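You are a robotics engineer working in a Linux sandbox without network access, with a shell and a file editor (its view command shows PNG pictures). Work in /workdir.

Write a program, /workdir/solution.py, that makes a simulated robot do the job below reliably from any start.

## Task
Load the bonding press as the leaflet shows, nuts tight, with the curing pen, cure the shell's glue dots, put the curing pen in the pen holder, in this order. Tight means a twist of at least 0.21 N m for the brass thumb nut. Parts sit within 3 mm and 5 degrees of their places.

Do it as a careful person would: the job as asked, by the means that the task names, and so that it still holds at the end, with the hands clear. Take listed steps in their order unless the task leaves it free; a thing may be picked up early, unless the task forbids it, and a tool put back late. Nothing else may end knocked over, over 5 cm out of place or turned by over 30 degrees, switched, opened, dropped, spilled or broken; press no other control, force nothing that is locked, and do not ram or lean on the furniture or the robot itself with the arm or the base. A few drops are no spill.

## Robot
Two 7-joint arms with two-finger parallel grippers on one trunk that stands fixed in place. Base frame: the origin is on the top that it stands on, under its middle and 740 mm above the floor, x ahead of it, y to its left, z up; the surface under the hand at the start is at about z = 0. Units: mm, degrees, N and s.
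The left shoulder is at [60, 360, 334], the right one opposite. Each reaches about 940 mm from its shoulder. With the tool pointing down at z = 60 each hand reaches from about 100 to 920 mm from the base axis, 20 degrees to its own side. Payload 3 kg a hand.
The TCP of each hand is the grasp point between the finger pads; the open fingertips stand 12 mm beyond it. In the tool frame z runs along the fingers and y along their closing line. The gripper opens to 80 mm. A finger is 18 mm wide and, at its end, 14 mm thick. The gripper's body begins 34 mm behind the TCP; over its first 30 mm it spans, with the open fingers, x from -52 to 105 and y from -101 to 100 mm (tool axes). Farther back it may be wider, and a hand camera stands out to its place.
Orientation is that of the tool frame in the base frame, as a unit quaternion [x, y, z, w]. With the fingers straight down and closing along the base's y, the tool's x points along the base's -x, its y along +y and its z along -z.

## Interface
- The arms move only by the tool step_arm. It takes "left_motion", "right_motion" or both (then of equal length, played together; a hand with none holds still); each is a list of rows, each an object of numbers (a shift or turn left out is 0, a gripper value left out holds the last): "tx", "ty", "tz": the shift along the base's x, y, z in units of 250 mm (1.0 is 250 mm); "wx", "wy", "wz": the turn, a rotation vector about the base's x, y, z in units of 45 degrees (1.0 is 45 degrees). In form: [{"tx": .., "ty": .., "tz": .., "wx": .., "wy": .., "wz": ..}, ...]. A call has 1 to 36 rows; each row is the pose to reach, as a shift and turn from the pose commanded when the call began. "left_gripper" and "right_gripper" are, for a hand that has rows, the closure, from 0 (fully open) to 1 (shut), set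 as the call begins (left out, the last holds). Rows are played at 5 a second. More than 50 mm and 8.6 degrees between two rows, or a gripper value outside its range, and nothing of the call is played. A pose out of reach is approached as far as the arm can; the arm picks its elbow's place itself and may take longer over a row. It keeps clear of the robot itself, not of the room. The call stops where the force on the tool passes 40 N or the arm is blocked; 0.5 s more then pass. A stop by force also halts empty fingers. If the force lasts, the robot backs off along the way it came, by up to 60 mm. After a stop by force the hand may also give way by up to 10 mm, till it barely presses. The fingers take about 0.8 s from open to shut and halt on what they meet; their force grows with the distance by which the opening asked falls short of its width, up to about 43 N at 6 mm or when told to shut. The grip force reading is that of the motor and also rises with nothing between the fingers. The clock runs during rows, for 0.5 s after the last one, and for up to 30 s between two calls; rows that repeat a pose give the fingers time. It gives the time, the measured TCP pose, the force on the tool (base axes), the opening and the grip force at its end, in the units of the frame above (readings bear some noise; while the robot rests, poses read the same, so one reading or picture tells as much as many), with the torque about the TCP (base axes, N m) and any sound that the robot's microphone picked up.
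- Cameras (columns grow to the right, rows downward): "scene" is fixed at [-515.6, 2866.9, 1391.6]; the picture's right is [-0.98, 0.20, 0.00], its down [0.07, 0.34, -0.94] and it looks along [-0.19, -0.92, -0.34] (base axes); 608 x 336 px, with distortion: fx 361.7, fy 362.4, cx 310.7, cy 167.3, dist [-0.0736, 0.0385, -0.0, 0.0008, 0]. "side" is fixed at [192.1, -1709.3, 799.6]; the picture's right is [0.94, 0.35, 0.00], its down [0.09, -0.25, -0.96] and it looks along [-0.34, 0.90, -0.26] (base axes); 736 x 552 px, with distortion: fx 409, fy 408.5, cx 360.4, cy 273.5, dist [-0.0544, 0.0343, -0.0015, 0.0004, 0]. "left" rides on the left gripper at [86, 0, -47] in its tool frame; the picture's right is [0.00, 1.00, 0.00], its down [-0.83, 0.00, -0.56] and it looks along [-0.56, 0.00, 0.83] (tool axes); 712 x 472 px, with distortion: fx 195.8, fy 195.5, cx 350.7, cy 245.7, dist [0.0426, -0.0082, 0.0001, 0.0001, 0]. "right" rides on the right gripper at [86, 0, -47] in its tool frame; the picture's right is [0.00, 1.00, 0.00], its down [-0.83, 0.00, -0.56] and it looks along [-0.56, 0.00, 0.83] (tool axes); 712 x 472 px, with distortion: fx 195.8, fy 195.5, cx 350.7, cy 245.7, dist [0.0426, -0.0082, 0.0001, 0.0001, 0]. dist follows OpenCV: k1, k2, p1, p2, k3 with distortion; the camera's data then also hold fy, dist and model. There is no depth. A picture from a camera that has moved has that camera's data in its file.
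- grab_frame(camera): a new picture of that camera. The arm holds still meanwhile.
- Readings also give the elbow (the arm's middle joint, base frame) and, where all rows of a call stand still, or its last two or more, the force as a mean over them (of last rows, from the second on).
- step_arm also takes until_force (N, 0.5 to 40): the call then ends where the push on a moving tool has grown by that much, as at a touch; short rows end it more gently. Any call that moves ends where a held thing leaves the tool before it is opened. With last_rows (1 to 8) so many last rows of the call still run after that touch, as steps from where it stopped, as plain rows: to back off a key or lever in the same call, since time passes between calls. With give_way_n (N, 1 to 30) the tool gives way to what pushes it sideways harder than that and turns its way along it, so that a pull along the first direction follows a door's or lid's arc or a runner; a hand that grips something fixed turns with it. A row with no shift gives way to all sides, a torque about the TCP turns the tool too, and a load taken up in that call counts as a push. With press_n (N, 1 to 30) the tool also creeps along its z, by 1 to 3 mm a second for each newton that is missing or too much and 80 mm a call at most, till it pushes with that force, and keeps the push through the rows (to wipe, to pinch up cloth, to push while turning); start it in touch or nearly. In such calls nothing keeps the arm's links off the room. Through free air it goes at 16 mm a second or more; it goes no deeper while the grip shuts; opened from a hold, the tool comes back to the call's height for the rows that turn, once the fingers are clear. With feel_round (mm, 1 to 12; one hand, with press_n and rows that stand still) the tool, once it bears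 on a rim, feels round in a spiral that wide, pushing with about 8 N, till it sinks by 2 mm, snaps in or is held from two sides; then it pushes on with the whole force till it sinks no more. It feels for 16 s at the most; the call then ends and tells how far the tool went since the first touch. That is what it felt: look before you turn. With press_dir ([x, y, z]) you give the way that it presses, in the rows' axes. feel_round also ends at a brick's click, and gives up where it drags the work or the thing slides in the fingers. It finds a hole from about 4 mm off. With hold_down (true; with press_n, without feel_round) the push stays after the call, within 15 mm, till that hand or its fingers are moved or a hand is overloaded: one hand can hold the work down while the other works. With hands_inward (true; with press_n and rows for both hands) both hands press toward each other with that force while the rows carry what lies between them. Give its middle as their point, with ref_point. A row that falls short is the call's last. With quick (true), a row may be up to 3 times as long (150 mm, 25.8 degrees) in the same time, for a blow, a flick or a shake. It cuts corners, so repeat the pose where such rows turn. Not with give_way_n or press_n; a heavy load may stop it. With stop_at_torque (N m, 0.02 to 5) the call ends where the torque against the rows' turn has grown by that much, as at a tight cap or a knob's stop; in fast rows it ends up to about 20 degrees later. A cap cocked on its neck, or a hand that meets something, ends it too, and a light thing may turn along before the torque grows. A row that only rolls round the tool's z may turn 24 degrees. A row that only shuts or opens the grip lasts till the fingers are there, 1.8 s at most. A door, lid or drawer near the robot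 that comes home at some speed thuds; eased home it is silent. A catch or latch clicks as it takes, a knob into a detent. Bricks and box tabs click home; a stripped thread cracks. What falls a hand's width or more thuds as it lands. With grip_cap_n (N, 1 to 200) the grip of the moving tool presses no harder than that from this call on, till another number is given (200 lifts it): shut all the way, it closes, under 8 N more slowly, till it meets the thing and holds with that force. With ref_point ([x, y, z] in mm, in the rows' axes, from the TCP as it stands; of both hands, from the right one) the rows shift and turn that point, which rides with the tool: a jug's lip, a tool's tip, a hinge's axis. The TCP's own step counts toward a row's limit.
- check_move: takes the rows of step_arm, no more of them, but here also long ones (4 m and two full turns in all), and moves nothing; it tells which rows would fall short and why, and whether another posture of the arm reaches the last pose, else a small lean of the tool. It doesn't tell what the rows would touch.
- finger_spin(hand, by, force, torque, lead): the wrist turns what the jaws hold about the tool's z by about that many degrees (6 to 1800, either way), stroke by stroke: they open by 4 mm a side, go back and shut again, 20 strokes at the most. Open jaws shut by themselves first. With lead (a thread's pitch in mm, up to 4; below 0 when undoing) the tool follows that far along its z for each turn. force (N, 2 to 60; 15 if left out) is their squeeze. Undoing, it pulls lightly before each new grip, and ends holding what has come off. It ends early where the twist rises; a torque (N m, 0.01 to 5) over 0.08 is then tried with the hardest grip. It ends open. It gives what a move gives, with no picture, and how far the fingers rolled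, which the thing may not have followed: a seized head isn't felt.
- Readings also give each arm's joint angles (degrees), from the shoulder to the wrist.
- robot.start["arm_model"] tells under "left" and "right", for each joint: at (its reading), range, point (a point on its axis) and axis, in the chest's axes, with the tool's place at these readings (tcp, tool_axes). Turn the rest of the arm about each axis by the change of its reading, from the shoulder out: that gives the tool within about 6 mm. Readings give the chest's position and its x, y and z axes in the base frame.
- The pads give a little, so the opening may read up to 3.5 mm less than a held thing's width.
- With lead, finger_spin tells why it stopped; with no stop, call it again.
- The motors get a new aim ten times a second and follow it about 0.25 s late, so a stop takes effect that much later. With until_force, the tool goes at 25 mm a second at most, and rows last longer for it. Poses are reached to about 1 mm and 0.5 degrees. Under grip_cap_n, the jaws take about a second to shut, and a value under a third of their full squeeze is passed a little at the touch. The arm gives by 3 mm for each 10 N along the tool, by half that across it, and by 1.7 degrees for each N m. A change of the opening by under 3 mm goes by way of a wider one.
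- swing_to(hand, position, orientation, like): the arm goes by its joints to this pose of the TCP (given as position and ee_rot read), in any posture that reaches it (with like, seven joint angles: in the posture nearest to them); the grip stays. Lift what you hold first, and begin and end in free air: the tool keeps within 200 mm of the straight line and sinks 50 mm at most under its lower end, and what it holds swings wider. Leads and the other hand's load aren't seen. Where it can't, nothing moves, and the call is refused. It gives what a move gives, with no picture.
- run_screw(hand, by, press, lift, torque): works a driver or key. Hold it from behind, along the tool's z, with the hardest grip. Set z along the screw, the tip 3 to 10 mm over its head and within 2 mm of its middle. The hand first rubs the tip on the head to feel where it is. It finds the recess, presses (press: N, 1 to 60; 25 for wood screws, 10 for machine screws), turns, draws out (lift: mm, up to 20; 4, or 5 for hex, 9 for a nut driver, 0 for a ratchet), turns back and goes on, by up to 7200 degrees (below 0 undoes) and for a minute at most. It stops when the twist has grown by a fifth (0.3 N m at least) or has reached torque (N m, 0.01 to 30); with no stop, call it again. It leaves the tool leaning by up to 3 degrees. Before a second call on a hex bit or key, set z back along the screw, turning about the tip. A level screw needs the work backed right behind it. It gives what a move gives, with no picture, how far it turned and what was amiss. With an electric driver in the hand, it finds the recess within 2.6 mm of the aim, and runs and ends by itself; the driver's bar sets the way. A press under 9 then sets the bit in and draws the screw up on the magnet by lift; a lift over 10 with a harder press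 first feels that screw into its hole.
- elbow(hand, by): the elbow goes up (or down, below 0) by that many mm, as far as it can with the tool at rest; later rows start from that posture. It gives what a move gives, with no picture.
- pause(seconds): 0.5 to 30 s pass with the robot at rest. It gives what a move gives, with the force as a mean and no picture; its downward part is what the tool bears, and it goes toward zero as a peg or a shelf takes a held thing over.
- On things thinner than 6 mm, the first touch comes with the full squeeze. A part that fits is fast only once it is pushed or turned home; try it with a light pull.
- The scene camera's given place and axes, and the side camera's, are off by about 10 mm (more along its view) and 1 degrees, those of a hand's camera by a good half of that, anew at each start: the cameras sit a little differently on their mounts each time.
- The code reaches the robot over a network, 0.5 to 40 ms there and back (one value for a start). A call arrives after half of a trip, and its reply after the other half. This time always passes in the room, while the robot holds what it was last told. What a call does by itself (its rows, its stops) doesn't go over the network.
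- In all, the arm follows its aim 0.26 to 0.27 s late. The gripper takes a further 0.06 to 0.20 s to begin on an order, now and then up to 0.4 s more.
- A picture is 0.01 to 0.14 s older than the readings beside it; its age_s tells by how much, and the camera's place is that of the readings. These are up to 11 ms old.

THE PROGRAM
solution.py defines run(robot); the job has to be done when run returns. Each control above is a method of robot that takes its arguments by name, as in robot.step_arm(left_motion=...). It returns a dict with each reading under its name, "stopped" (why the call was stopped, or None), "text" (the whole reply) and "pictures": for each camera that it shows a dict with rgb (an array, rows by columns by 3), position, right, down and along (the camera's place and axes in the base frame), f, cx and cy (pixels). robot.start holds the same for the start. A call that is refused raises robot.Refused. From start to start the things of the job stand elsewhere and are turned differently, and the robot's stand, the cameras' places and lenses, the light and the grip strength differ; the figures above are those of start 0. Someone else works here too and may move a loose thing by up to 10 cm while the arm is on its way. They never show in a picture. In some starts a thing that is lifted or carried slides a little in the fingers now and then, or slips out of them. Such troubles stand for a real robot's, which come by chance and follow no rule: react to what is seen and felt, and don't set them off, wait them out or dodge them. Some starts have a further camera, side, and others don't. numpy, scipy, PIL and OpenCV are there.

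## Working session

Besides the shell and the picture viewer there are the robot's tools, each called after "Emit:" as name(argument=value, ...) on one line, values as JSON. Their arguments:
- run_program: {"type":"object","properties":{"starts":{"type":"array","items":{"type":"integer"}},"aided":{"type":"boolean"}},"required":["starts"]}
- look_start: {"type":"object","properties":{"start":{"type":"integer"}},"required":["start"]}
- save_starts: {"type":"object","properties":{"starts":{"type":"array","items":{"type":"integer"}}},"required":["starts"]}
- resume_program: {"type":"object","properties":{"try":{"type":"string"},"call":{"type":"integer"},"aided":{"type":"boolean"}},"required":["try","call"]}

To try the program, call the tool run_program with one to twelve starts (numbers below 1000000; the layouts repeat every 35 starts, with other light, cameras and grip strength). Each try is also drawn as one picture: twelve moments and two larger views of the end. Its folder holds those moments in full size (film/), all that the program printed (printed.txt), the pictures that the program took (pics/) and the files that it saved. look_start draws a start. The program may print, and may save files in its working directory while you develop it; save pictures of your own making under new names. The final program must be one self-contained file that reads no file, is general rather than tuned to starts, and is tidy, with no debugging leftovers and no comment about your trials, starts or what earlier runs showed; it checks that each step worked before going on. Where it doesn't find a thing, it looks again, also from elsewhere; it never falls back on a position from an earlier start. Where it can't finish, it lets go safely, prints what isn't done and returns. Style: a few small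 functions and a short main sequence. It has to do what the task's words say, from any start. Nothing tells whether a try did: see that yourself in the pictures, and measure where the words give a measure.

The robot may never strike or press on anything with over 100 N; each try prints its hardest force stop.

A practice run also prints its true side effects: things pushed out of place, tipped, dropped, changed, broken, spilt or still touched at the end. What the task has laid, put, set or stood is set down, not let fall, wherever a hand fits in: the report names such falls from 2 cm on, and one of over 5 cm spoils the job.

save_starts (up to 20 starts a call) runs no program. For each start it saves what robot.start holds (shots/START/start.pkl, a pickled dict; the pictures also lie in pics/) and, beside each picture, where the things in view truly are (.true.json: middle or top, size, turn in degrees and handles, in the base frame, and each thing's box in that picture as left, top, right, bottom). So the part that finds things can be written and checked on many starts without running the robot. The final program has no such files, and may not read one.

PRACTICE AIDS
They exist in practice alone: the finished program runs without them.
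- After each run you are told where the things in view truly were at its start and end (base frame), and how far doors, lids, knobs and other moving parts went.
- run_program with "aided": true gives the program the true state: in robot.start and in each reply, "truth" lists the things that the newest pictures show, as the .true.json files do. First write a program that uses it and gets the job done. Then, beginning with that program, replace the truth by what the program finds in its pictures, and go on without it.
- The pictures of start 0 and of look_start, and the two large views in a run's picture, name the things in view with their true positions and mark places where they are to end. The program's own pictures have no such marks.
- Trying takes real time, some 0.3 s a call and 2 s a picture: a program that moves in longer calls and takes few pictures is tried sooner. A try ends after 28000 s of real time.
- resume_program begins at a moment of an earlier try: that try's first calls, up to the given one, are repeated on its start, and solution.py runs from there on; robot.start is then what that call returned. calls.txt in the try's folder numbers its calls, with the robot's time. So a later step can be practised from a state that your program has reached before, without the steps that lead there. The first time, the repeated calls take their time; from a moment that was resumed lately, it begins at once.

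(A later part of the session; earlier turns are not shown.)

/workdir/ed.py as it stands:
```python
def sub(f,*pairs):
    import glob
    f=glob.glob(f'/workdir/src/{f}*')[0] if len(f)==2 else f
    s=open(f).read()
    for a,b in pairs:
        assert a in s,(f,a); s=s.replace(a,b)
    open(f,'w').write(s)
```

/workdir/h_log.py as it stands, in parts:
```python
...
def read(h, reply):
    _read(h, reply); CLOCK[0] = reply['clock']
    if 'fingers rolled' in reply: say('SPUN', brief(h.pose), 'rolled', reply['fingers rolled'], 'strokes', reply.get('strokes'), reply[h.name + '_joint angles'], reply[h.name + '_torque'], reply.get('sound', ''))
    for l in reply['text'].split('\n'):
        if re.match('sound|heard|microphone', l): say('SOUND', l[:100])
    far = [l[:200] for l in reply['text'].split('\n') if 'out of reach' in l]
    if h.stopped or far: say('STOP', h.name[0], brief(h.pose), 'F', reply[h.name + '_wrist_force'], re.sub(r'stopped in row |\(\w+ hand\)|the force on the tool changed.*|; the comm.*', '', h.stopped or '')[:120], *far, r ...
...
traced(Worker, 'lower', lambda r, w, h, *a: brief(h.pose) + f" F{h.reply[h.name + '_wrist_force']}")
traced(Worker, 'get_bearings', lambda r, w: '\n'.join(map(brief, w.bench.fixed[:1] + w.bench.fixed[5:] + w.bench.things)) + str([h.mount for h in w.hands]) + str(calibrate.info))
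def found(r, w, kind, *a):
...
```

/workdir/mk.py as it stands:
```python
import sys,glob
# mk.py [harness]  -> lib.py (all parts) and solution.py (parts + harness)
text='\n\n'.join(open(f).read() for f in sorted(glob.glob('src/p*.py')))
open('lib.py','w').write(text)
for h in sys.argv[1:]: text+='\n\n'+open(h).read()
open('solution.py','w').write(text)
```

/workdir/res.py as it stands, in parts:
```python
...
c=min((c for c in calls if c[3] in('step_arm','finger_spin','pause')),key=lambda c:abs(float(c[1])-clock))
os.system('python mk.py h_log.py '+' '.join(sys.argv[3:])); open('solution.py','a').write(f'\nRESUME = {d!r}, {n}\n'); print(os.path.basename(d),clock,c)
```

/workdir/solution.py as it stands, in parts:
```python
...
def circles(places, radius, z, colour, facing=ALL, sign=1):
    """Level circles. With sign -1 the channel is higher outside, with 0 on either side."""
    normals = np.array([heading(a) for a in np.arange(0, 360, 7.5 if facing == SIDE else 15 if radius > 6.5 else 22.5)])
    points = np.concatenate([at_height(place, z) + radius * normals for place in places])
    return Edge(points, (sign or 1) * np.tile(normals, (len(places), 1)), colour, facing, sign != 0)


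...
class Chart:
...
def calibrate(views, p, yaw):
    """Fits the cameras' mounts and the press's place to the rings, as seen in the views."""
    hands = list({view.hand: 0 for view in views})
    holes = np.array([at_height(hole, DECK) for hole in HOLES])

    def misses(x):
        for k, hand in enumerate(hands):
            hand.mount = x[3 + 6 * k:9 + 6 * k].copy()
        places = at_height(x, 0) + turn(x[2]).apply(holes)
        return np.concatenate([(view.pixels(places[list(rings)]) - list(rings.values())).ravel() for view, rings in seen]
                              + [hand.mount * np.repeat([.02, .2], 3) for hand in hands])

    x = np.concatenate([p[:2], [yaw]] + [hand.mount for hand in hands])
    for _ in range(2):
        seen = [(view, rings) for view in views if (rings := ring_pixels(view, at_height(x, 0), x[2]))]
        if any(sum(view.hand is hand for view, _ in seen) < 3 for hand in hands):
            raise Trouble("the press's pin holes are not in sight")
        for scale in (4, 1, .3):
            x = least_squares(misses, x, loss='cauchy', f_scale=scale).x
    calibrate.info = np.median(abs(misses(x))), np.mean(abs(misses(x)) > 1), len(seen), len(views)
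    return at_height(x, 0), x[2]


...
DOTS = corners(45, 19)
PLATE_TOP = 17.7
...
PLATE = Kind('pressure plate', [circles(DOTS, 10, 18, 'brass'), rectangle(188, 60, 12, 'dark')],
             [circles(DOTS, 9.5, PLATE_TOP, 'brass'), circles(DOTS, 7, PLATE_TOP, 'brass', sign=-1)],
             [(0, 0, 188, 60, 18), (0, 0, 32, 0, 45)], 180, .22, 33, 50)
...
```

```bash
cd /workdir; ./lg 051_start39 "load display" 190 | grep -v -- '-> \[\] ' | grep -v "False" | sed -n '1,45p'; grep -h " red " runs/051*/log.txt | cut -c1-80; cat runs/051_start39/printed.txt
```

```text
  341 load display
  341  choose <display [  8.2 241.5   0. ] y61.5 s0.72 m0.79> [<display [174.8  50.5  67. ] y90.0>] [ ]
  341  bring_out <display [  8.2 241.5   0. ] y61.5 s0.72 m0.79>
  341   move_aside <display [  8.2 241.5   0. ] y61.5 s0.72 m0.79> display [     ]
  341    choose <display [  8.2 241.5   0. ] y61.5 s0.72 m0.79> [<display [ 410.  -489.5    0. ] y30.0>] [     ]
  341     -> [r w56 (-0.4,225.7,16.0 y81 l-20)->(339.0,164.9,16.0 y120 l-20)] 
  352      ->  <display [  8.3 241.6   0. ] y61.2 s0.72 m0.79>TRUE[8.0, 241.0, 5.0] y-119.0 t0 z[0.0, 9.0]
  365     ->  width 24.8 force 40.9
  367    STOP r (0.6,226.8,189.3 y81 l-20) F [-1.5, -0.7, -0.3]  right hand out of reach, approached as far as the arm can: row 4 (row 4: the arm would meet the other arm; short by 15.0 mm a
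  373      ->  #42 w25.0 held [-12.5   0.   20.6] centre [327.3 178.4  40.4] TRUE[332.0, 171.0, 26.0] y-60.0 t42 z[1.0, 51.0]
  379     STOP r (338.8,162.9,16.2 y120 l-20) F [-0.5, 0.2, 0.5] 5 :  
  379     -> True (338.8,162.9,16.2 y120 l-20) F[-0.5, 0.2, 0.5]
  382    -> True 
  382   -> True 
  382  choose <display [330.  180.5   0. ] y120.0> [<display [174.8  50.5  67. ] y90.0>] [ ]
  382   -> [r w44 (330.0,180.5,16.0 y120 l0)->(174.8,50.5,83.0 y90 l-0)] 
  384    ->  <display [330.4 177.7   0. ] y120.0>TRUE[331.0, 177.0, 5.0] y-60.0 t0 z[0.0, 9.0]
  396   ->  width 24.6 force 40.6
  398    ->  #44 w24.6 held [-0.2  0.  15.7] centre [173.   48.1 108. ] TRUE[173.0, 48.0, 108.0] y-90.0 t0 z[103.0, 113.0]
  405   -> True (174.8,50.6,89.3 y90 l0) F[0.4, 0.4, 0.7]
  408   -> <display [173.3  51.   66.9] y89.0 s0.59 m0.00> off [-1.5  0.5 -0.1] TRUE[174.0, 51.0, 72.0] y-91.0 t0 z[67.0, 76.0]
  408 load glass
  408  choose <glass [359.7 334.8  13.8] y104.5 t0.5 s0.55 m0.60> [<glass [174.8  50.5  77. ] y90.0>] [ ]
  408   -> [r w76 (359.6,334.9,26.5 y104 l0)->(174.8,50.5,89.8 y90 l-0)] 
  411    ->  <glass [360.2 334.7  13.8] y104.5 t0.5 s0.55 m0.60>TRUE[360.0, 335.0, 16.0] y-75.0 t0 z[14.0, 18.0]
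  425   ->  width 57.0 force 40.6
  429    ->  #47 w57.0 held [ 0.5 -0.  13.4] centre [175.2  50.5 114.9] TRUE[175.0, 51.0, 115.0] y-90.0 t1 z[113.0, 117.0]
  435   STOP r (174.8,50.9,90.3 y90 l0) F [-1.1, -0.9, -0.3] 6 :  
  435   -> True (174.8,50.9,90.3 y90 l0) F[-1.1, -0.9, -0.3]
  439   -> <glass [174.7  51.   77. ] y90.6 s0.39 m0.00> off [-0.1  0.5  0. ] TRUE[175.0, 50.0, 79.0] y-90.0 t0 z[77.0, 81.0]
  439  check_pins
  441   find_near pin [138.3  14.5  54. ]
  454     -> <pin [133.3  15.8  54. ] s0.97 m0.00> off [-5.1  1.3  0. ] TRUE[137.0, 15.0, 72.0] y-131.0 t10 z[55.0, 89.0]
  454    nudge <pin [133.3  15.8  54. ] s0.97 m0.00> <pin [138.3  14.5  54. ]>
  454     slide <pin [133.3  15.8  54. ] s0.97 m0.00> [ 6.  -1.6  0. ]
  470      STOP r (133.7,16.7,98.7 y158 l0) F [1.0, -0.5, 0.7] 9 :  
  472      -> True 
  472     -> True 
  489     -> <pin [138.3  15.   54. ] s1.00 m0.00> off [0.  0.6 0. ] TRUE[139.0, 15.0, 70.0] y-135.0 t0 z[54.0, 85.0]
  489    ->  KNOWN locating_pin<pin [138.3  14.5  54. ]>P TRUE ((139.0, 15.0, 70.0), -135.0, 0, (54.0, 85.0))
  489 load pressure plate
  489  choose <plate [ 188.8 -151.9    0. ] y68.1 s0.47 m0.54> [<plate [174.8  50.5  81. ] y90.0>] []
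  506   -> [l w52 (188.8,-151.9,38.0 y-132 l0)->(174.8,50.5,119.0 y-110 l-0)] 
  515    ->  <plate [ 189.1 -152.1    0. ] y68.4 s0.47 m0.54>TRUE[189.0, -153.0, 23.0] y-112.0 t0 z[0.0, 45.0]
  527   ->  width 31.8 force 41.1
 1272   red #97 (169.7,167.5,137.5 y78 l10) 0.072
 1272   red #82 (170.3,169.4,139.2 y78 l10) 0.208
 1274   red #98 (215.4,169.4,139.3 y74 l10) 0.080
 1274   red #84 (214.8,168.2,139.6 y74 l10) 0.178
 1276   red #99 (220.3,76.9,140.6 y70 l10) 0.075
 1276   red #86 (220.7,76.4,139.9 y70 l10) 0.176
 1278   red #100 (175.0,78.8,140.3 y75 l10) 0.079
 1278   red #88 (174.4,79.6,140.3 y75 l10) 0.171
 1464   red #96 (283.0,214.3,141.9 y69 l10) 0.065
 1464   red #81 (283.6,216.1,140.6 y69 l10) 0.179
 1465   red #97 (325.1,215.7,143.0 y65 l10) 0.049
 1465   red #83 (323.6,214.3,141.6 y65 l10) 0.137
 1467   red #98 (329.8,119.8,135.6 y61 l10) 0.063
 1467   red #85 (331.2,120.9,138.8 y61 l10) 0.139
 1469   red #99 (288.7,125.5,142.2 y65 l11) 0.057
 1469   red #87 (288.5,124.5,142.2 y65 l10) 0.180
Trying again: the thumb nut slipped out of the fingers
```

```bash
cd /workdir && python - <<'E'
from ed import sub
sub('p2',("""    calibrate.info = np.median(abs(misses(x))), np.mean(abs(misses(x)) > 1), len(seen), len(views)
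""","""    misses(x)  # leaves the mounts at the fitted values
"""))
sub('h_log.py',(" + str(calibrate.info)",""))
sub('p3',("""             [circles(DOTS, 9.5, PLATE_TOP, 'brass'), circles(DOTS, 7, PLATE_TOP, 'brass', sign=-1)],""","""             [circles(DOTS, 9.5, PLATE_TOP, 'brass'), circles(DOTS, 7, PLATE_TOP, 'brass', sign=-1)],"""))
E
rm -rf src_bak7; cp -r src src_bak7; python mk.py h_log.py; python -c "import ast;ast.parse(open('solution.py').read())"; df -h /workdir | tail -1
```

```text
/dev/vda        252G  8.9G   73G  11% /
```

Emit:
run_program(starts=[102,103,104,105,106,107,108,109,110,111], aided=true)

```text
start 102: the program ran to its end; ended at 2100 s after 1174 calls; force stops 3, the hardest at 40 N; side effects: none; picture: runs/052_start102/film.png
truly, at the start (base frame, mm): locating pin middle [376.0, 51.0, 16.0], turned -106.0 degrees; locating pin middle [484.0, 122.0, 16.0], turned 7.0 degrees; grey cover shell middle [93.0, 132.0, 7.0], turned -142.0 degrees; green display middle [430.0, -240.0, 5.0], turned -27.0 degrees; cover glass middle [524.0, 35.0, 2.0], turned -95.0 degrees; black pressure plate middle [249.0, -527.0, 23.0], turned 64.0 degrees; brass thumb nut middle [403.0, -480.0, 7.0], turned -24.0 degrees; brass thumb nut middle [412.0, -337.0, 7.0], turned -20.0 degrees; curing pen middle [390.0, -620.0, 67.0], turned -90.0 degrees; pen holder top [390.0, -620.0, 6.0], turned -90.0 degrees; leaflet middle [621.0, -279.0, 133.0], turned -85.0 degrees
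truly, at the end (base frame, mm): locating pin middle [311.0, -214.0, 70.0], turned -76.0 degrees; locating pin middle [381.0, -60.0, 7.0], turned -139.0 degrees; grey cover shell middle [93.0, 132.0, 7.0], turned -142.0 degrees; green display middle [430.0, -240.0, 5.0], turned -27.0 degrees; cover glass middle [524.0, 35.0, 2.0], turned -95.0 degrees; black pressure plate middle [249.0, -527.0, 23.0], turned 64.0 degrees; brass thumb nut middle [403.0, -480.0, 7.0], turned -24.0 degrees; brass thumb nut middle [412.0, -337.0, 7.0], turned -20.0 degrees; curing pen middle [390.0, -620.0, 67.0], turned -90.0 degrees; pen holder top [390.0, -620.0, 6.0], turned -90.0 degrees
Trying again: the fallen pin is not where it was
Trying again: the fallen pin is not where it was
Trying again: the fallen pin slipped out of the fingers
Trying again: the fallen pin is not where it was
Trying again: the fallen pin is not where it was
Trying again: the fallen pin is not where it was
Trying again: the fallen pin is not where it was
Trying again: the fallen pin is not where it was
Stopped, since no hand can get at the locating pin. Not done: loading the locating pins, loading the shell, loading the display, loading the glass, loading the pressure plate, tightening the nuts, curing the glue dots and putting the pen back

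start 103: the program ran to its end; ended at 1351 s after 686 calls; force stops 0; side effects: none; picture: runs/052_start103/film.png
truly, at the start (base frame, mm): locating pin middle [221.0, 593.0, 16.0], turned -147.0 degrees; locating pin middle [344.0, 437.0, 16.0], turned 80.0 degrees; locating pin middle [306.0, 577.0, 16.0], turned 34.0 degrees; locating pin middle [440.0, 444.0, 16.0], turned 123.0 degrees; grey cover shell middle [409.0, 344.0, 7.0], turned -136.0 degrees; green display middle [462.0, 627.0, 5.0], turned 179.0 degrees; cover glass middle [455.0, 530.0, 16.0], turned -90.0 degrees; black pressure plate middle [228.0, 9.0, 23.0], turned 172.0 degrees; brass thumb nut middle [388.0, -6.0, 7.0], turned 17.0 degrees; brass thumb nut middle [402.0, 165.0, 7.0], turned 30.0 degrees; curing pen middle [390.0, -120.0, 67.0], turned -90.0 degrees; pen holder top [390.0, -120.0, 6.0], turned -90.0 degrees; leaflet middle [631.0, 311.0, 133.0], turned -80.0 degrees
truly, at the end (base frame, mm): locating pin middle [238.0, 215.0, 70.0], turned 43.0 degrees; locating pin middle [312.0, 215.0, 70.0], turned 69.0 degrees; locating pin middle [238.0, 286.0, 70.0], turned -26.0 degrees; locating pin middle [312.0, 287.0, 70.0], turned 123.0 degrees; grey cover shell middle [274.0, 250.0, 70.0], turned 90.0 degrees; green display middle [274.0, 250.0, 72.0], turned 91.0 degrees; cover glass middle [275.0, 251.0, 79.0], turned -90.0 degrees; black pressure plate middle [274.0, 249.0, 104.0], turned 90.0 degrees; brass thumb nut middle [275.0, 328.0, 107.0], turned -152.0 degrees; brass thumb nut middle [275.0, 172.0, 106.0], turned -118.0 degrees; curing pen middle [390.0, -119.0, 67.0], turned -90.0 degrees; pen holder top [390.0, -120.0, 6.0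], turned -90.0 degrees; green valve middle [385.0, -820.0, 24.0], turned -90.0 degrees; blue valve middle [385.0, -875.0, 24.0], turned -90.0 degrees; yellow valve middle [385.0, -930.0, 24.0], turned -90.0 degrees; throttle plate middle [290.0, -820.0, 6.0], turned -90.0 degrees

start 104: the program ran to its end; ended at 1398 s after 741 calls; force stops 0; side effects: none; picture: runs/052_start104/film.png
truly, at the start (base frame, mm): locating pin middle [433.0, 195.0, 16.0], turned 97.0 degrees; locating pin middle [396.0, -134.0, 16.0], turned 133.0 degrees; grey cover shell middle [399.0, 474.0, 7.0], turned 18.0 degrees; green display middle [432.0, 75.0, 5.0], turned 96.0 degrees; cover glass middle [432.0, 338.0, 14.0], turned -95.0 degrees; black pressure plate middle [195.0, -251.0, 23.0], turned -69.0 degrees; brass thumb nut middle [284.0, -116.0, 7.0], turned -74.0 degrees; brass thumb nut middle [296.0, -170.0, 7.0], turned 140.0 degrees; curing pen middle [390.0, -320.0, 67.0], turned -90.0 degrees; pen holder top [390.0, -320.0, 6.0], turned -90.0 degrees; leaflet middle [650.0, 87.0, 133.0], turned -88.0 degrees
truly, at the end (base frame, mm): locating pin middle [312.0, 86.0, 70.0], turned -4.0 degrees; locating pin middle [239.0, 86.0, 70.0], turned 39.0 degrees; locating pin middle [239.0, 14.0, 70.0], turned 175.0 degrees; locating pin middle [312.0, 14.0, 70.0], turned 117.0 degrees; grey cover shell middle [276.0, 50.0, 70.0], turned -90.0 degrees; green display middle [276.0, 50.0, 72.0], turned -90.0 degrees; cover glass middle [276.0, 50.0, 79.0], turned -90.0 degrees; black pressure plate middle [275.0, 50.0, 103.0], turned -90.0 degrees; brass thumb nut middle [275.0, 128.0, 106.0], turned -115.0 degrees; brass thumb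 nut middle [275.0, -28.0, 106.0], turned 166.0 degrees; curing pen middle [392.0, -320.0, 67.0], turned -94.0 degrees; pen holder top [390.0, -320.0, 6.0], turned -90.0 degrees; green valve middle [385.0, -1020.0, 24.0], turned -90.0 degrees; throttle plate middle [290.0, -1020.0, 6.0], turned -90.0 degrees; blue valve middle [385.0, -1075.0, 24.0], turned -90.0 degrees; throttle plate middle [290.0, -1075.0, 6.0], turned -90.0 degrees
Trying again: the fingers did not get hold of the display

start 105: the program ran to its end; ended at 1139 s after 741 calls; force stops 2, the hardest at 40 N; side effects: none; picture: runs/052_start105/film.png
truly, at the start (base frame, mm): locating pin middle [364.0, 172.0, 16.0], turned -74.0 degrees; locating pin middle [388.0, 208.0, 16.0], turned 126.0 degrees; locating pin middle [316.0, 431.0, 16.0], turned 7.0 degrees; grey cover shell middle [578.0, 338.0, 7.0], turned 129.0 degrees; green display middle [414.0, 86.0, 5.0], turned 92.0 degrees; cover glass middle [496.0, 326.0, 16.0], turned -93.0 degrees; black pressure plate middle [358.0, -160.0, 23.0], turned -83.0 degrees; brass thumb nut middle [442.0, -109.0, 7.0], turned 150.0 degrees; brass thumb nut middle [385.0, 15.0, 7.0], turned -2.0 degrees; curing pen middle [390.0, -320.0, 67.0], turned -90.0 degrees; pen holder top [390.0, -320.0, 6.0], turned -90.0 degrees; leaflet middle [637.0, 29.0, 133.0], turned -96.0 degrees
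truly, at the end (base frame, mm): locating pin middle [312.0, 86.0, 70.0], turned -165.0 degrees; locating pin middle [311.0, 14.0, 70.0], turned 86.0 degrees; locating pin middle [460.0, 189.0, 7.0], turned 52.0 degrees; grey cover shell middle [578.0, 338.0, 7.0], turned 129.0 degrees; green display middle [416.0, 85.0, 5.0], turned 88.0 degrees; cover glass middle [496.0, 326.0, 16.0], turned -93.0 degrees; black pressure plate middle [358.0, -160.0, 23.0], turned -83.0 degrees; brass thumb nut middle [442.0, -109.0, 7.0], turned 150.0 degrees; brass thumb nut middle [385.0, 15.0, 7.0], turned -2.0 degrees; curing pen middle [390.0, -320.0, 67.0], turned -90.0 degrees; pen holder top [390.0, -320.0, 6.0], turned -90.0 degrees; green valve middle [385.0, -1020.0, 24.0], turned -90.0 degrees; throttle plate middle [290.0, -1020.0, 6.0], turned -90.0 degrees; blue valve middle [385.0, -1075.0, 24.0], turned -90.0 degrees; throttle plate middle [290.0, -1075.0, 6.0], turned -90.0 degrees
Trying again: the locating pin slipped out of the fingers
Trying again: the locating pin slipped out of the fingers
Trying again: the locating pin slipped out of the fingers
Trying again: the fallen pin is not where it was
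Trying again: the left hand could not get to [234.   6. 120.]
Trying again: the left hand could not get to [234.   6. 120.]
Trying again: the left hand could not get to [234.   6. 119.]
Trying again: the fallen pin is not where it was
Trying again: the left hand could not get to [235.   7. 119.]
Trying again: the left hand could not get to [234.   6. 120.]
Stopped, since it kept going wrong. Not done: loading the locating pins, loading the shell, loading the display, loading the glass, loading the pressure plate, tightening the nuts, curing the glue dots and putting the pen back

start 106: the program ran to its end; ended at 1201 s after 588 calls; force stops 0; side effects: none; picture: runs/052_start106/film.png
truly, at the start (base frame, mm): locating pin middle [322.0, 180.0, 16.0], turned -106.0 degrees; locating pin middle [354.0, 215.0, 16.0], turned -32.0 degrees; locating pin middle [407.0, 36.0, 16.0], turned -37.0 degrees; locating pin middle [335.0, -148.0, 16.0], turned 178.0 degrees; grey cover shell middle [254.0, 514.0, 7.0], turned 31.0 degrees; green display middle [419.0, 154.0, 5.0], turned 2.0 degrees; cover glass middle [440.0, 351.0, 16.0], turned -81.0 degrees; black pressure plate middle [137.0, -143.0, 23.0], turned -69.0 degrees; brass thumb nut middle [471.0, -1.0, 7.0], turned -20.0 degrees; brass thumb nut middle [408.0, -184.0, 7.0], turned -163.0 degrees; curing pen middle [390.0, -320.0, 67.0], turned -90.0 degrees; pen holder top [390.0, -320.0, 6.0], turned -90.0 degrees; leaflet middle [642.0, 55.0, 133.0], turned -83.0 degrees
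truly, at the end (base frame, mm): locating pin middle [312.0, 14.0, 70.0], turned -106.0 degrees; locating pin middle [238.0, 14.0, 70.0], turned -132.0 degrees; locating pin middle [311.0, 86.0, 70.0], turned 63.0 degrees; grey cover shell middle [274.0, 50.0, 70.0], turned -90.0 degrees; green display middle [274.0, 50.0, 72.0], turned 90.0 degrees; cover glass middle [275.0, 49.0, 79.0], turned -90.0 degrees; black pressure plate middle [275.0, 51.0, 103.0], turned -90.0 degrees; brass thumb nut middle [275.0, -28.0, 106.0], turned -171.0 degrees; curing pen middle [390.0, -320.0, 67.0], turned -90.0 degrees; pen holder top [390.0, -320.0, 6.0], turned -90.0 degrees; green valve middle [385.0, -1020.0, 24.0], turned -90.0 degrees; throttle plate middle [290.0, -1020.0, 6.0], turned -90.0 degrees; blue valve middle [385.0, -1075.0, 24.0], turned -90.0 degrees; throttle plate middle [290.0, -1075.0, 6.0], turned -90.0 degrees

start 107: the program ran to its end; ended at 1238 s after 641 calls; force stops 0; side effects: none; picture: runs/052_start107/film.png
truly, at the start (base frame, mm): locating pin middle [347.0, 423.0, 16.0], turned -41.0 degrees; locating pin middle [457.0, -28.0, 16.0], turned -25.0 degrees; locating pin middle [448.0, -94.0, 16.0], turned 165.0 degrees; grey cover shell middle [419.0, 109.0, 7.0], turned -164.0 degrees; green display middle [372.0, 306.0, 5.0], turned 90.0 degrees; cover glass middle [443.0, 226.0, 16.0], turned -94.0 degrees; black pressure plate middle [458.0, -380.0, 23.0], turned -86.0 degrees; brass thumb nut middle [475.0, -183.0, 7.0], turned -135.0 degrees; brass thumb nut middle [333.0, -330.0, 7.0], turned -105.0 degrees; curing pen middle [390.0, -420.0, 67.0], turned -90.0 degrees; pen holder top [390.0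, -420.0, 6.0], turned -90.0 degrees; leaflet middle [619.0, -6.0, 133.0], turned -87.0 degrees
truly, at the end (base frame, mm): locating pin middle [238.0, -86.0, 70.0], turned 168.0 degrees; locating pin middle [312.0, -14.0, 70.0], turned -67.0 degrees; locating pin middle [311.0, -86.0, 70.0], turned 156.0 degrees; grey cover shell middle [275.0, -51.0, 70.0], turned -90.0 degrees; cover glass middle [275.0, -49.0, 79.0], turned -90.0 degrees; black pressure plate middle [275.0, -50.0, 103.0], turned 90.0 degrees; brass thumb nut middle [275.0, -128.0, 106.0], turned -140.0 degrees; curing pen middle [390.0, -420.0, 67.0], turned -90.0 degrees; pen holder top [390.0, -420.0, 6.0], turned -90.0 degrees

start 108: the program ran to its end; ended at 1345 s after 687 calls; force stops 1, the hardest at 40 N; side effects: none; picture: runs/052_start108/film.png
truly, at the start (base frame, mm): locating pin middle [310.0, 283.0, 16.0], turned 129.0 degrees; locating pin middle [485.0, 72.0, 16.0], turned 15.0 degrees; locating pin middle [516.0, -96.0, 16.0], turned -147.0 degrees; grey cover shell middle [178.0, 271.0, 7.0], turned 68.0 degrees; green display middle [362.0, 342.0, 5.0], turned 123.0 degrees; cover glass middle [353.0, 138.0, 2.0], turned -105.0 degrees; black pressure plate middle [285.0, -285.0, 23.0], turned 137.0 degrees; brass thumb nut middle [493.0, -7.0, 7.0], turned -57.0 degrees; brass thumb nut middle [431.0, -501.0, 7.0], turned 55.0 degrees; curing pen middle [390.0, -420.0, 67.0], turned -90.0 degrees; pen holder top [390.0, -420.0, 6.0], turned -90.0 degrees; leaflet middle [648.0, -25.0, 133.0], turned -90.0 degrees
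truly, at the end (base frame, mm): locating pin middle [238.0, -86.0, 70.0], turned -51.0 degrees; locating pin middle [239.0, -14.0, 70.0], turned -84.0 degrees; locating pin middle [312.0, -86.0, 70.0], turned 74.0 degrees; locating pin middle [312.0, -14.0, 70.0], turned 44.0 degrees; grey cover shell middle [276.0, -50.0, 70.0], turned -90.0 degrees; green display middle [276.0, -50.0, 72.0], turned 90.0 degrees; cover glass middle [275.0, -50.0, 79.0], turned -91.0 degrees; black pressure plate middle [275.0, -50.0, 103.0], turned 90.0 degrees; brass thumb nut middle [275.0, -128.0, 106.0], turned 114.0 degrees; brass thumb nut middle [275.0, 28.0, 106.0], turned 166.0 degrees; curing pen middle [390.0, -420.0, 67.0], turned -90.0 degrees; pen holder top [390.0, -420.0, 6.0], turned -90.0 degrees
Trying again: the fingers did not get hold of the glass

start 109: the program ran to its end; ended at 1225 s after 628 calls; force stops 0; side effects: none; picture: runs/052_start109/film.png
truly, at the start (base frame, mm): locating pin middle [314.0, 59.0, 16.0], turned 78.0 degrees; locating pin middle [354.0, 55.0, 16.0], turned -117.0 degrees; locating pin middle [286.0, 299.0, 16.0], turned -158.0 degrees; locating pin middle [348.0, 93.0, 16.0], turned 68.0 degrees; grey cover shell middle [293.0, 218.0, 7.0], turned -136.0 degrees; green display middle [8.0, 241.0, 5.0], turned -119.0 degrees; cover glass middle [360.0, 335.0, 16.0], turned -75.0 degrees; black pressure plate middle [189.0, -153.0, 23.0], turned -112.0 degrees; brass thumb nut middle [378.0, -218.0, 7.0], turned 66.0 degrees; brass thumb nut middle [313.0, -73.0, 7.0], turned 154.0 degrees; curing pen middle [290.0, -320.0, 67.0], turned -90.0 degrees; pen holder top [290.0, -320.0, 6.0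], turned -90.0 degrees; leaflet middle [536.0, 36.0, 133.0], turned -96.0 degrees
truly, at the end (base frame, mm): locating pin middle [212.0, 14.0, 70.0], turned -123.0 degrees; locating pin middle [212.0, 86.0, 70.0], turned 124.0 degrees; locating pin middle [138.0, 14.0, 70.0], turned -128.0 degrees; locating pin middle [138.0, 86.0, 70.0], turned 8.0 degrees; grey cover shell middle [176.0, 50.0, 70.0], turned 90.0 degrees; green display middle [176.0, 51.0, 72.0], turned -90.0 degrees; cover glass middle [175.0, 50.0, 79.0], turned -90.0 degrees; black pressure plate middle [175.0, 49.0, 103.0], turned -90.0 degrees; brass thumb nut middle [175.0, -28.0, 106.0], turned 177.0 degrees; brass thumb nut middle [175.0, 128.0, 106.0], turned 106.0 degrees; curing pen middle [291.0, -321.0, 67.0], turned -91.0 degrees; pen holder top [290.0, -320.0, 6.0], turned -90.0 degrees; green valve middle [285.0, -1020.0, 24.0], turned -90.0 degrees; blue valve middle [285.0, -1075.0, 24.0], turned -90.0 degrees; throttle plate middle [190.0, -1020.0, 6.0], turned -90.0 degrees

start 110: the program ran to its end; ended at 1207 s after 582 calls; force stops 0; side effects: none; picture: runs/052_start110/film.png
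truly, at the start (base frame, mm): locating pin middle [370.0, 189.0, 16.0], turned 91.0 degrees; locating pin middle [431.0, 37.0, 16.0], turned 81.0 degrees; locating pin middle [475.0, 56.0, 16.0], turned 115.0 degrees; locating pin middle [326.0, 157.0, 16.0], turned -51.0 degrees; grey cover shell middle [365.0, 337.0, 7.0], turned 68.0 degrees; green display middle [537.0, 350.0, 5.0], turned -67.0 degrees; cover glass middle [455.0, 330.0, 16.0], turned -90.0 degrees; black pressure plate middle [168.0, -137.0, 23.0], turned -11.0 degrees; brass thumb nut middle [209.0, -299.0, 7.0], turned -7.0 degrees; brass thumb nut middle [492.0, -345.0, 7.0], turned -51.0 degrees; curing pen middle [390.0, -320.0, 67.0], turned -90.0 degrees; pen holder top [390.0, -320.0, 6.0], turned -90.0 degrees; leaflet middle [635.0, 72.0, 133.0], turned -98.0 degrees
truly, at the end (base frame, mm): locating pin middle [312.0, 14.0, 70.0], turned -169.0 degrees; locating pin middle [312.0, 86.0, 70.0], turned 160.0 degrees; locating pin middle [238.0, 14.0, 70.0], turned -45.0 degrees; grey cover shell middle [276.0, 50.0, 70.0], turned -90.0 degrees; green display middle [275.0, 49.0, 72.0], turned -90.0 degrees; cover glass middle [276.0, 50.0, 79.0], turned -90.0 degrees; black pressure plate middle [275.0, 49.0, 104.0], turned 90.0 degrees; brass thumb nut middle [275.0, -28.0, 106.0], turned -152.0 degrees; brass thumb nut middle [275.0, 128.0, 107.0], turned -87.0 degrees; curing pen middle [390.0, -320.0, 67.0], turned -91.0 degrees; pen holder top [390.0, -320.0, 6.0], turned -90.0 degrees; green valve middle [385.0, -1020.0, 24.0], turned -90.0 degrees; throttle plate middle [290.0, -1020.0, 6.0], turned -90.0 degrees; blue valve middle [385.0, -1075.0, 24.0], turned -90.0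 degrees; throttle plate middle [290.0, -1075.0, 6.0], turned -90.0 degrees

start 111: the program ran to its end; ended at 1393 s after 696 calls; force stops 2, the hardest at 40 N; side effects: none; picture: runs/052_start111/film.png
truly, at the start (base frame, mm): locating pin middle [591.0, 305.0, 16.0], turned 145.0 degrees; locating pin middle [461.0, 93.0, 16.0], turned 30.0 degrees; locating pin middle [408.0, -49.0, 16.0], turned -126.0 degrees; locating pin middle [395.0, 245.0, 16.0], turned 110.0 degrees; grey cover shell middle [450.0, 463.0, 7.0], turned 108.0 degrees; green display middle [93.0, 134.0, 5.0], turned -1.0 degrees; cover glass middle [442.0, 353.0, 15.0], turned -87.0 degrees; black pressure plate middle [244.0, -239.0, 23.0], turned -95.0 degrees; brass thumb nut middle [431.0, -155.0, 7.0], turned 8.0 degrees; curing pen middle [390.0, -320.0, 67.0], turned -90.0 degrees; pen holder top [390.0, -320.0, 6.0], turned -90.0 degrees; leaflet middle [632.0, 48.0, 133.0], turned -99.0 degrees
truly, at the end (base frame, mm): grey cover shell middle [275.0, 50.0, 70.0], turned 91.0 degrees; cover glass middle [275.0, 50.0, 79.0], turned -90.0 degrees; black pressure plate middle [275.0, 50.0, 104.0], turned -90.0 degrees; curing pen middle [391.0, -319.0, 67.0], turned -90.0 degrees; pen holder top [390.0, -320.0, 6.0], turned -90.0 degrees; green valve middle [385.0, -1020.0, 24.0], turned -90.0 degrees; throttle plate middle [290.0, -1020.0, 6.0], turned -90.0 degrees; blue valve middle [385.0, -1075.0, 24.0], turned -90.0 degrees; throttle plate middle [290.0, -1075.0, 6.0], turned -90.0 degrees
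```

```bash
cd /workdir; ./lg 052_start102 "load pin" 210 | grep -v -- '-> \[\] ' | grep -v "False\|move_aside\| \[\] \[" | cut -c1-200 | head -120
```

```text
(no output)
```

```bash
cd /workdir && ./lg 052_start102 "load" 210 | grep -v -- '-> \[\] ' | grep -v "False\|move_aside\| \[\] \[" | sed 's/  */ /g' | cut -c1-190 | head -100
```

```text
 174 load pin
 174 choose <pin [376.4 51.4 0. ] s0.95 m0.89> [<pin [ 238.4 -213.8 54. ]>] [ ]
 214 -> [l w30 (376.4,51.4,24.0 y-90 l10)->(311.4,-213.8,78.0 y-60 l10)] 
 222 -> <pin [376.2 51.2 0. ] s0.95 m0.89>TRUE[376.0, 51.0, 16.0] y-106.0 t0 z[0.0, 31.0]
 232 -> width 13.1 force 24.2
 235 -> #37 w13.1 held [-4.2 -0. 23.4] centre [ 311.8 -213.1 108.4] TRUE[312.0, -213.0, 108.0] y-76.0 t0 z[93.0, 124.0]
 239 STOP l (311.1,-214.1,77.9 y-60 l10) F [1.0, 0.3, 0.7] 8 : 
 239 -> True (311.1,-214.1,77.9 y-60 l10) F[1.0, 0.3, 0.7]
 242 -> <pin [ 311.9 -214.8 54. ] s0.99 m0.00> off [ 0.5 -1. 0. ] TRUE[311.0, -214.0, 70.0] y-76.0 t0 z[54.0, 85.0]
 242 choose <pin [483.4 122.3 0. ] s0.99 m0.89> [<pin [ 238.4 -213.8 54. ]>] [ ]
 242 -> [l w30 (483.4,122.3,24.0 y-70 l0)->(238.4,-213.8,78.0 y-120 l-0)] 
 252 -> <pin [483.7 122.1 0. ] s0.99 m0.89>TRUE[484.0, 122.0, 16.0] y7.0 t0 z[0.0, 31.0]
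 265 -> width 13.3 force 23.7
 269 -> #40 w13.3 held [-0. -0. 24.5] centre [ 239.6 -215.9 111.1] TRUE[240.0, -216.0, 111.0] y-43.0 t0 z[96.0, 127.0]
 277 STOP l (239.1,-213.5,78.3 y-120 l-0) F [0.6, -0.1, -0.2] 9 : 
 277 -> True (239.1,-213.5,78.3 y-120 l-0) F[0.6, -0.1, -0.2]
 280 -> <pin [ 238.1 -213.4 54. ] s0.95 m0.00> off [-0.2 0.4 0. ] TRUE[239.0, -213.0, 70.0] y-43.0 t0 z[54.0, 85.0]
 280 survey [[60 300 25] [30 400 10] [5 500 5] [-20 270 30] [-30 470 5] [-60 400 15]]
 333 -> [#42 #43 #44 #45 #46 #47] 
 333 -> [<pin [ 209.9 -161.1 0. ] s0.38 m0.30>] 
 333 -> [<pin [ 209.5 -162.6 0. ] s0.18 m0.30>] 
 373 -> [<pin [ 208.7 -161.7 0. ] s0.53 m0.74>] 
 373 -> [<pin [ 209.8 -165.3 0. ] y5.4 s0.31 m0.63>] 
 373 -> [<pin [ 211.4 -163.8 0. ] s0.27 m0.74>] 
 373 choose <pin [ 208.7 -161.7 0. ] s0.53 m0.74> [<pin [ 311.4 -285.8 54. ]>] [ ]
 373 -> [l w30 (208.7,-161.7,24.0 y-20 l-20)->(311.4,-285.8,78.0 y-120 l-20)] 
 382 -> <pin [ 208.5 -161.8 0. ] s0.53 m0.74>TRUE[211.0, -161.0, 16.0] y114.0 t0 z[0.0, 31.0]
 396 -> width 13.2 force 23.7
 400 -> #61 w13.2 held [ 8.1 -0. 22.4] centre [ 314.4 -288.3 111.5] TRUE[314.0, -290.0, 111.0] y14.0 t1 z[96.0, 127.0]
 407 STOP l (311.7,-285.2,87.0 y-120 l-20) F [0.2, 0.4, 0.2] 4 : 
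 407 -> #62 w13.2 held [ 8.1 -0. 22.4] centre [ 311.6 -285.3 78.7] TRUE[311.0, -287.0, 79.0] y14.0 t1 z[63.0, 94.0]
 408 -> #63 w13.2 held [ 8.1 -0. 22.4] centre [ 312.3 -284.8 77.5] TRUE[311.0, -287.0, 78.0] y14.0 t0 z[62.0, 93.0]
 410 STOP l (312.2,-284.4,78.9 y-120 l-21) F [0.6, 0.3, -0.1] 6 sank
 410 -> True (312.2,-284.4,78.9 y-120 l-21) F[0.6, 0.3, -0.1]
 414 -> <pin [ 310.7 -286.9 54. ] s0.91 m0.00> off [-0.6 -1.1 0. ] TRUE[311.0, -286.0, 70.0] y14.0 t0 z[54.0, 85.0]
 414 survey [[60 300 25] [30 400 10] [5 500 5] [-20 270 30] [-30 470 5] [-60 400 15]]
 470 -> [#65 #66 #67 #68 #69 #70] 
 470 -> [<pin [ 318.7 -289.7 64. ] y-99.7 s0.38 m1.46> <pin [ 314.3 -207.9 64. ] y-110.0 s0.36 m1.38>] 
 518 survey [[45 330 20] [18 480 15] [0 330 20] [-14 480 15] [-45 520 15] [-40 330 20]]
 577 -> [#87 #88 #89 #90 #91 #92] 
 577 -> [<pin [212.7 43.7 0. ] s0.23 m0.23>] 
 577 -> [<pin [ 226.8 -208.8 64. ] y166.5 s0.30 m1.32> <pin [ 311.5 -294.1 64. ] y-141.0 s0.25 m1.43>] 
 668 -> [<pin [216.7 39.2 0. ] y-177.4 s0.45 m1.04>] 
 668 choose <pin [216.7 39.2 0. ] y-177.4 s0.45 m1.04> [<pin [ 238.4 -285.8 54. ]>] [ ]
 668 bring_out <pin [216.7 39.2 0. ] y-177.4 s0.45 m1.04>
 668 choose <pin [216.7 39.2 0. ] y-177.4 s0.45 m1.04> [<pin [370. 130.2 0. ] y-90.0>] [ ]
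 668 -> [r w30 (206.7,38.7,15.5 y3 l-15)->(370.0,120.2,15.5 y90 l-15)] 
 689 -> <pin [216.7 39.2 0. ] y-177.4 s0.45 m1.04>TRUE[217.0, 38.0, 7.0] y91.0 t90 z[-1.0, 15.0]
 702 -> width 12.9 force 23.9
 706 -> #113 w12.9 held [-5.2 -0. 17.3] centre [370.9 128.9 37.8] TRUE[217.0, 38.0, 7.0] y91.0 t90 z[-1.0, 15.0]
 712 STOP r (370.1,121.3,15.0 y90 l-15) F [0.0, -0.2, 0.4] 5 : 
 712 -> True (370.1,121.3,15.0 y90 l-15) F[0.0, -0.2, 0.4]
 716 -> True 
 716 -> True 
 716 choose <pin [370. 130.2 0. ] y-90.0> [<pin [ 238.4 -285.8 54. ]>] [ ]
 729 bring_out <pin [370. 130.2 0. ] y-90.0>
 729 choose <pin [370. 130.2 0. ] y-90.0> [<pin [470. 230.2 0. ] y-60.0>] [ ]
 729 -> [l w30 (370.0,120.2,16.2 y-90 l45)->(475.0,221.5,16.2 y-60 l45)] 
 758 find_near pin [370. 130.2 0. ]
 768 -> [<pin [372.4 132.4 0. ] s0.40 m0.79>] 
 768 -> [<pin [365. 136.2 0. ] y118.3 s0.37 m1.08> <pin [371.9 122.7 0. ] y108.8 s0.34 m0.28>] 
 768 -> [<pin [ 286.1 -173.8 64. ] y-129.1 s0.29 m2.24>] 
 768 -> [<pin [370.5 130.4 0. ] s0.25 m0.79>] 
 786 -> [<pin [369.8 130.8 0. ] y-89.1 s0.45 m1.42>] 
 786 -> KNOWN fallen_pin<pin [369.8 130.8 0. ] y-89.1 s0.45 m1.42> TRUE ((370.0, 131.0, 7.0), 180.0, 90, (-1.0, 15.0))
 786 !! recheck the fallen pin is not where it was
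 786 !! take the fallen pin is not where it was
 786 !! bring_out the fallen pin is not where it was
 786 !! load the fallen pin is not where it was
 786 load pin
 786 choose <pin [369.8 130.8 0. ] y-89.1 s0.45 m1.42> [<pin [ 238.4 -285.8 54. ]>] [ ]
 786 bring_out <pin [369.8 130.8 0. ] y-89.1 s0.45 m1.42>
 786 choose <pin [369.8 130.8 0. ] y-89.1 s0.45 m1.42> [<pin [470. 230.2 0. ] y-60.0>] [ ]
 786 -> [l w30 (369.9,120.8,16.2 y-89 l40)->(475.0,221.5,16.2 y-60 l40)] 
 817 -> <pin [369.8 130.8 0. ] y-89.1 s0.45 m1.42>TRUE[370.0, 131.0, 7.0] y180.0 t90 z[-1.0, 15.0]
 828 -> width 12.7 force 23.8
 830 -> #122 w12.7 held [-2.2 -0. 19.4] centre [470.4 229.6 36.1] TRUE[370.0, 131.0, 7.0] y180.0 t90 z[-1.0, 15.0]
 837 STOP l (475.0,220.5,16.3 y-60 l40) F [-0.3, -0.9, 0.5] 6 : 
 837 -> True (475.0,220.5,16.3 y-60 l40) F[-0.3, -0.9, 0.5]
 840 -> True 
 840 -> True 
 840 choose <pin [470. 230.2 0. ] y-60.0> [<pin [ 238.4 -285.8 54. ]>] [ ]
 840 bring_out <pin [470. 230.2 0. ] y-60.0>
 840 choose <pin [470. 230.2 0. ] y-60.0> [<pin [360. 0.2 0. ] y-90.0>] [ ]
 840 -> [l w30 (475.0,221.5,16.2 y-60 l45)->(360.0,-9.8,16.2 y-90 l45)] 
 859 -> <pin [469. 230.1 0. ] y-62.0>TRUE[470.0, 230.0, 7.0] y-151.0 t90 z[-1.0, 15.0]
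 872 -> width 12.9 force 24.4
 875 -> #123 w12.9 held [-4.6 -0. 19.1] centre [358.8 1.1 36.4] TRUE[311.0, -214.0, 70.0] y-76.0 t0 z[54.0, 85.0]
 882 STOP l (360.2,-10.3,16.3 y-90 l45) F [-0.7, 0.9, 0.3] 5 : 
 882 -> True (360.2,-10.3,16.3 y-90 l45) F[-0.7, 0.9, 0.3]
 885 -> True 
 885 -> True 
 885 choose <pin [360. 0.2 0. ] y-90.0> [<pin [ 238.4 -285.8 54. ]>] [ ]
 885 bring_out <pin [360. 0.2 0. ] y-90.0>
 885 choose <pin [360. 0.2 0. ] y-90.0> [<pin [540. 240.2 0. ] y-60.0>] [ ]
 885 -> [l w30 (360.0,-9.8,16.2 y-90 l40)->(545.0,231.5,16.2 y-60 l40)] 
 901 find_near pin [360. 0.2 0. ]
 911 -> [<pin [362.4 0.8 0. ] s0.39 m0.82>] 
 911 -> [<pin [356.2 0.7 0. ] y105.7 s0.36 m1.16> <pin [ 190. -168.8 0. ] y60.2 s0.24 m0.56>] 
 911 -> [<pin [364.1 2.3 0. ] s0.19 m0.82>] 
```

```bash
cd /workdir && ./lg 052_start105 "load" 210 | grep -v -- '-> \[\] ' | grep -v "False\|move_aside\| \[\] \[" | sed 's/  */ /g' | cut -c1-250 | grep -v "^ *[0-9]* -> \[<" | head -90
```

```text
 94 load pin
 94 choose <pin [145.1 113.8 0. ] s0.45 m0.61> [<pin [238.6 85.5 54. ]>] [ ]
 133 -> [r w30 (145.1,113.8,24.0 y130 l10)->(238.6,85.5,78.0 y-180 l10)] 
 143 -> <pin [145.3 114. 0. ] s0.45 m0.61>TRUE[145.0, 115.0, 16.0] y-1.0 t0 z[0.0, 31.0]
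 153 -> width 12.7 force 40.7
 156 -> #23 w12.7 held [-4.5 -0. 24. ] centre [238.8 86.2 110.1] TRUE[238.0, 86.0, 110.0] y50.0 t0 z[94.0, 126.0]
 163 STOP r (239.3,85.5,78.5 y180 l10) F [-0.3, 0.0, -0.2] 8 : 
 163 -> True (239.3,85.5,78.5 y180 l10) F[-0.3, 0.0, -0.2]
 166 -> <pin [238.7 85.3 54. ] s0.99 m0.00> off [ 0.1 -0.2 0. ] TRUE[238.0, 86.0, 70.0] y50.0 t0 z[54.0, 85.0]
 166 choose <pin [363.5 171.4 0. ] s0.92 m0.89> [<pin [311.6 85.5 54. ]>] [ ]
 166 -> [r w30 (363.5,171.4,24.0 y90 l10)->(311.6,85.5,78.0 y0 l10)] 
 176 -> <pin [364. 171. 0.] s0.92 m0.89>TRUE[364.0, 172.0, 16.0] y-74.0 t0 z[0.0, 31.0]
 190 -> width 12.9 force 40.9
 194 -> #26 w12.9 held [-3.7 -0. 23.6] centre [312.1 85.1 109.4] TRUE[313.0, 85.0, 110.0] y-165.0 t1 z[94.0, 125.0]
 201 STOP r (311.5,85.8,77.9 y0 l10) F [-0.9, 0.2, 0.1] 8 : 
 201 -> True (311.5,85.8,77.9 y0 l10) F[-0.9, 0.2, 0.1]
 204 -> <pin [311.6 84.9 54. ] s1.00 m0.00> off [ 0. -0.6 0. ] TRUE[312.0, 86.0, 70.0] y-165.0 t0 z[54.0, 85.0]
 204 choose <pin [388. 207.4 0. ] s0.92 m0.89> [<pin [311.6 13.5 54. ]>] [ ]
 204 -> [r w30 (388.0,207.4,24.0 y100 l10)->(311.6,13.5,78.0 y60 l10)] 
 214 -> <pin [388. 207.1 0. ] s0.92 m0.89>TRUE[388.0, 208.0, 16.0] y126.0 t0 z[0.0, 31.0]
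 224 -> width 12.7 force 41.1
 227 -> #29 w12.7 held [-4.3 -0. 23.9] centre [310.9 12.6 109.6] TRUE[312.0, 14.0, 110.0] y86.0 t1 z[94.0, 125.0]
 234 STOP r (310.7,13.3,78.2 y60 l10) F [-0.2, -0.4, 0.2] 9 : 
 234 -> True (310.7,13.3,78.2 y60 l10) F[-0.2, -0.4, 0.2]
 237 -> <pin [310.7 13.9 54. ] s1.00 m0.00> off [-0.9 0.4 0. ] TRUE[311.0, 14.0, 70.0] y86.0 t0 z[54.0, 85.0]
 237 choose <pin [315.8 430.6 0. ] s0.84 m0.89> [<pin [238.6 13.5 54. ]>] [ ]
 249 -> [l w30 (315.8,430.6,24.0 y0 l20)->(238.6,13.5,78.0 y-180 l20)] 
 254 -> <pin [315.1 430.6 0. ] s0.84 m0.89>TRUE[316.0, 431.0, 16.0] y7.0 t0 z[0.0, 31.0]
 268 STOP l (315.5,431.0,63.8 y0 l20) F [-0.7, -0.3, -0.3] 6 : the held thing left the tool 
 268 !! take the pin slipped out of the fingers
 268 !! load the pin slipped out of the fingers
 269 find_near pin [315.5 431. 63.8]
 298 -> KNOWN locating_pin<pin [316. 431.5 0. ] s0.68 m0.64> TRUE ((316.0, 432.0, 16.0), 9.0, 0, (0.0, 31.0))
 298 load pin
 298 choose <pin [316. 431.5 0. ] s0.68 m0.64> [<pin [238.6 13.5 54. ]>] [ ]
 298 -> [l w30 (316.0,431.5,24.0 y0 l20)->(238.6,13.5,78.0 y-180 l20)] 
 304 -> <pin [314.8 430.9 0. ] s0.68 m0.64>TRUE[316.0, 432.0, 16.0] y9.0 t0 z[0.0, 31.0]
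 316 !! take the pin slipped out of the fingers
 316 !! load the pin slipped out of the fingers
 317 STOP l (314.0,431.5,66.2 y0 l20) F [0.4, -0.6, -0.2] 2 : the held thing left the tool 
 317 find_near pin [314.3 431. 63.8]
 346 -> KNOWN locating_pin<pin [316.1 430.6 0. ] s0.69 m0.57> TRUE ((316.0, 431.0, 16.0), 10.0, 0, (0.0, 31.0))
 346 load pin
 346 choose <pin [316.1 430.6 0. ] s0.69 m0.57> [<pin [238.6 13.5 54. ]>] [ ]
 346 -> [l w30 (316.1,430.6,24.0 y0 l20)->(238.6,13.5,78.0 y-180 l20)] 
 355 -> <pin [315.1 430.4 0. ] s0.69 m0.57>TRUE[316.0, 431.0, 16.0] y10.0 t0 z[0.0, 31.0]
 368 -> width 13.0 force 41.4
 374 SOUND heard: thud
 374 STOP l (309.4,93.4,129.8 y-144 l20) F [0.7, 0.4, 0.6] 22 : the held thing left the tool 
 374 !! load the pin slipped out of the fingers
 375 find_near pin [309.4 93.4 129.8]
 407 -> KNOWN fallen_pin<pin [398.3 112.1 0. ] y-72.0 s0.43 m1.42> TRUE ((394.0, 122.0, 7.0), 162.0, 90, (-1.0, 15.0))
 407 load pin
 407 choose <pin [398.3 112.1 0. ] y-72.0 s0.43 m1.42> [<pin [238.6 13.5 54. ]>] [ ]
 407 bring_out <pin [398.3 112.1 0. ] y-72.0 s0.43 m1.42>
 407 slide <pin [398.3 112.1 0. ] y-72.0 s0.43 m1.42> [35. 60.6 0. ]
 420 -> <pin [398.3 112.1 0. ] y-72.0 s0.43 m1.42>TRUE[394.0, 122.0, 7.0] y162.0 t90 z[-1.0, 15.0]
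 424 STOP l (398.5,111.5,26.1 y-147 l-0) F [0.2, -0.1, 0.9] 9 : 
 427 STOP l (407.8,126.0,26.5 y-147 l-0) F [-0.4, -0.9, 0.2] 10 : the force on the tool passed its limit at 40 N (the readings are from after the stop) 
 428 -> True 
 428 find_near pin [422.8 154.5 0. ]
 458 -> KNOWN fallen_pin<pin [401.2 121.4 0. ] y93.7 s0.32 m1.21> TRUE ((400.0, 130.0, 7.0), 161.0, 90, (-1.0, 15.0))
 458 -> True 
 458 choose <pin [401.2 121.4 0. ] y93.7 s0.32 m1.21> [<pin [238.6 13.5 54. ]>] [ ]
 458 bring_out <pin [401.2 121.4 0. ] y93.7 s0.32 m1.21>
 471 slide <pin [401.2 121.4 0. ] y93.7 s0.32 m1.21> [-28.3 28.3 0. ]
 484 -> <pin [401.2 121.4 0. ] y93.7 s0.32 m1.21>TRUE[400.0, 130.0, 7.0] y161.0 t90 z[-1.0, 15.0]
 488 STOP l (401.5,120.6,25.9 y-139 l0) F [-0.2, -0.8, 0.5] 10 : 
 490 STOP l (388.5,134.1,26.1 y-139 l0) F [-0.4, 0.1, 0.4] 10 : the force on the tool passed its limit at 40 N (the readings are from after the stop) 
 491 -> True 
 491 find_near pin [381.4 141.2 0. ]
 522 -> KNOWN fallen_pin<pin [394.5 137.5 0. ] y-110.3 s0.40 m1.24> TRUE ((394.0, 138.0, 7.0), 161.0, 90, (-3.0, 17.0))
 522 -> True 
 522 choose <pin [394.5 137.5 0. ] y-110.3 s0.40 m1.24> [<pin [238.6 13.5 54. ]>] [ ]
 522 bring_out <pin [394.5 137.5 0. ] y-110.3 s0.40 m1.24>
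 522 choose <pin [394.5 137.5 0. ] y-110.3 s0.40 m1.24> [<pin [390. 209.5 0. ] y-90.0>] [ ]
 522 -> [l w42 (394.5,137.5,16.2 y-20 l30)->(460.0,189.5,16.2 y-120 l30)] 
 536 -> <pin [395. 137.1 0. ] y-108.6 s0.40 m1.24>TRUE[394.0, 138.0, 7.0] y161.0 t90 z[-3.0, 17.0]
 549 -> width 30.1 force 41.2
 553 -> #71 w30.1 held [-8.2 0. 13.7] centre [460.1 190.1 36.2] TRUE[394.0, 138.0, 7.0] y161.0 t90 z[-3.0, 17.0]
 560 STOP l (459.9,189.9,16.0 y-120 l30) F [-0.3, -0.3, 1.7] 5 : 
 560 -> True (459.9,189.9,16.0 y-120 l30) F[-0.3, -0.3, 1.7]
 563 -> True 
 563 -> True 
 563 choose <pin [460. 189.5 0. ] y150.0> [<pin [238.6 13.5 54. ]>] [ ]
 571 -> [l w30 (451.3,194.5,15.5 y-30 l-20)->(234.3,6.1,79.5 y-120 l70)] 
 581 find_near pin [460. 189.5 0. ]
 631 -> KNOWN fallen_pin<pin [460.5 190.6 0. ] y145.7 s0.31 m1.74> TRUE ((460.0, 191.0, 7.0), 59.0, 90, (-3.0, 17.0))
 631 !! recheck the fallen pin is not where it was
 631 !! take the fallen pin is not where it was
```

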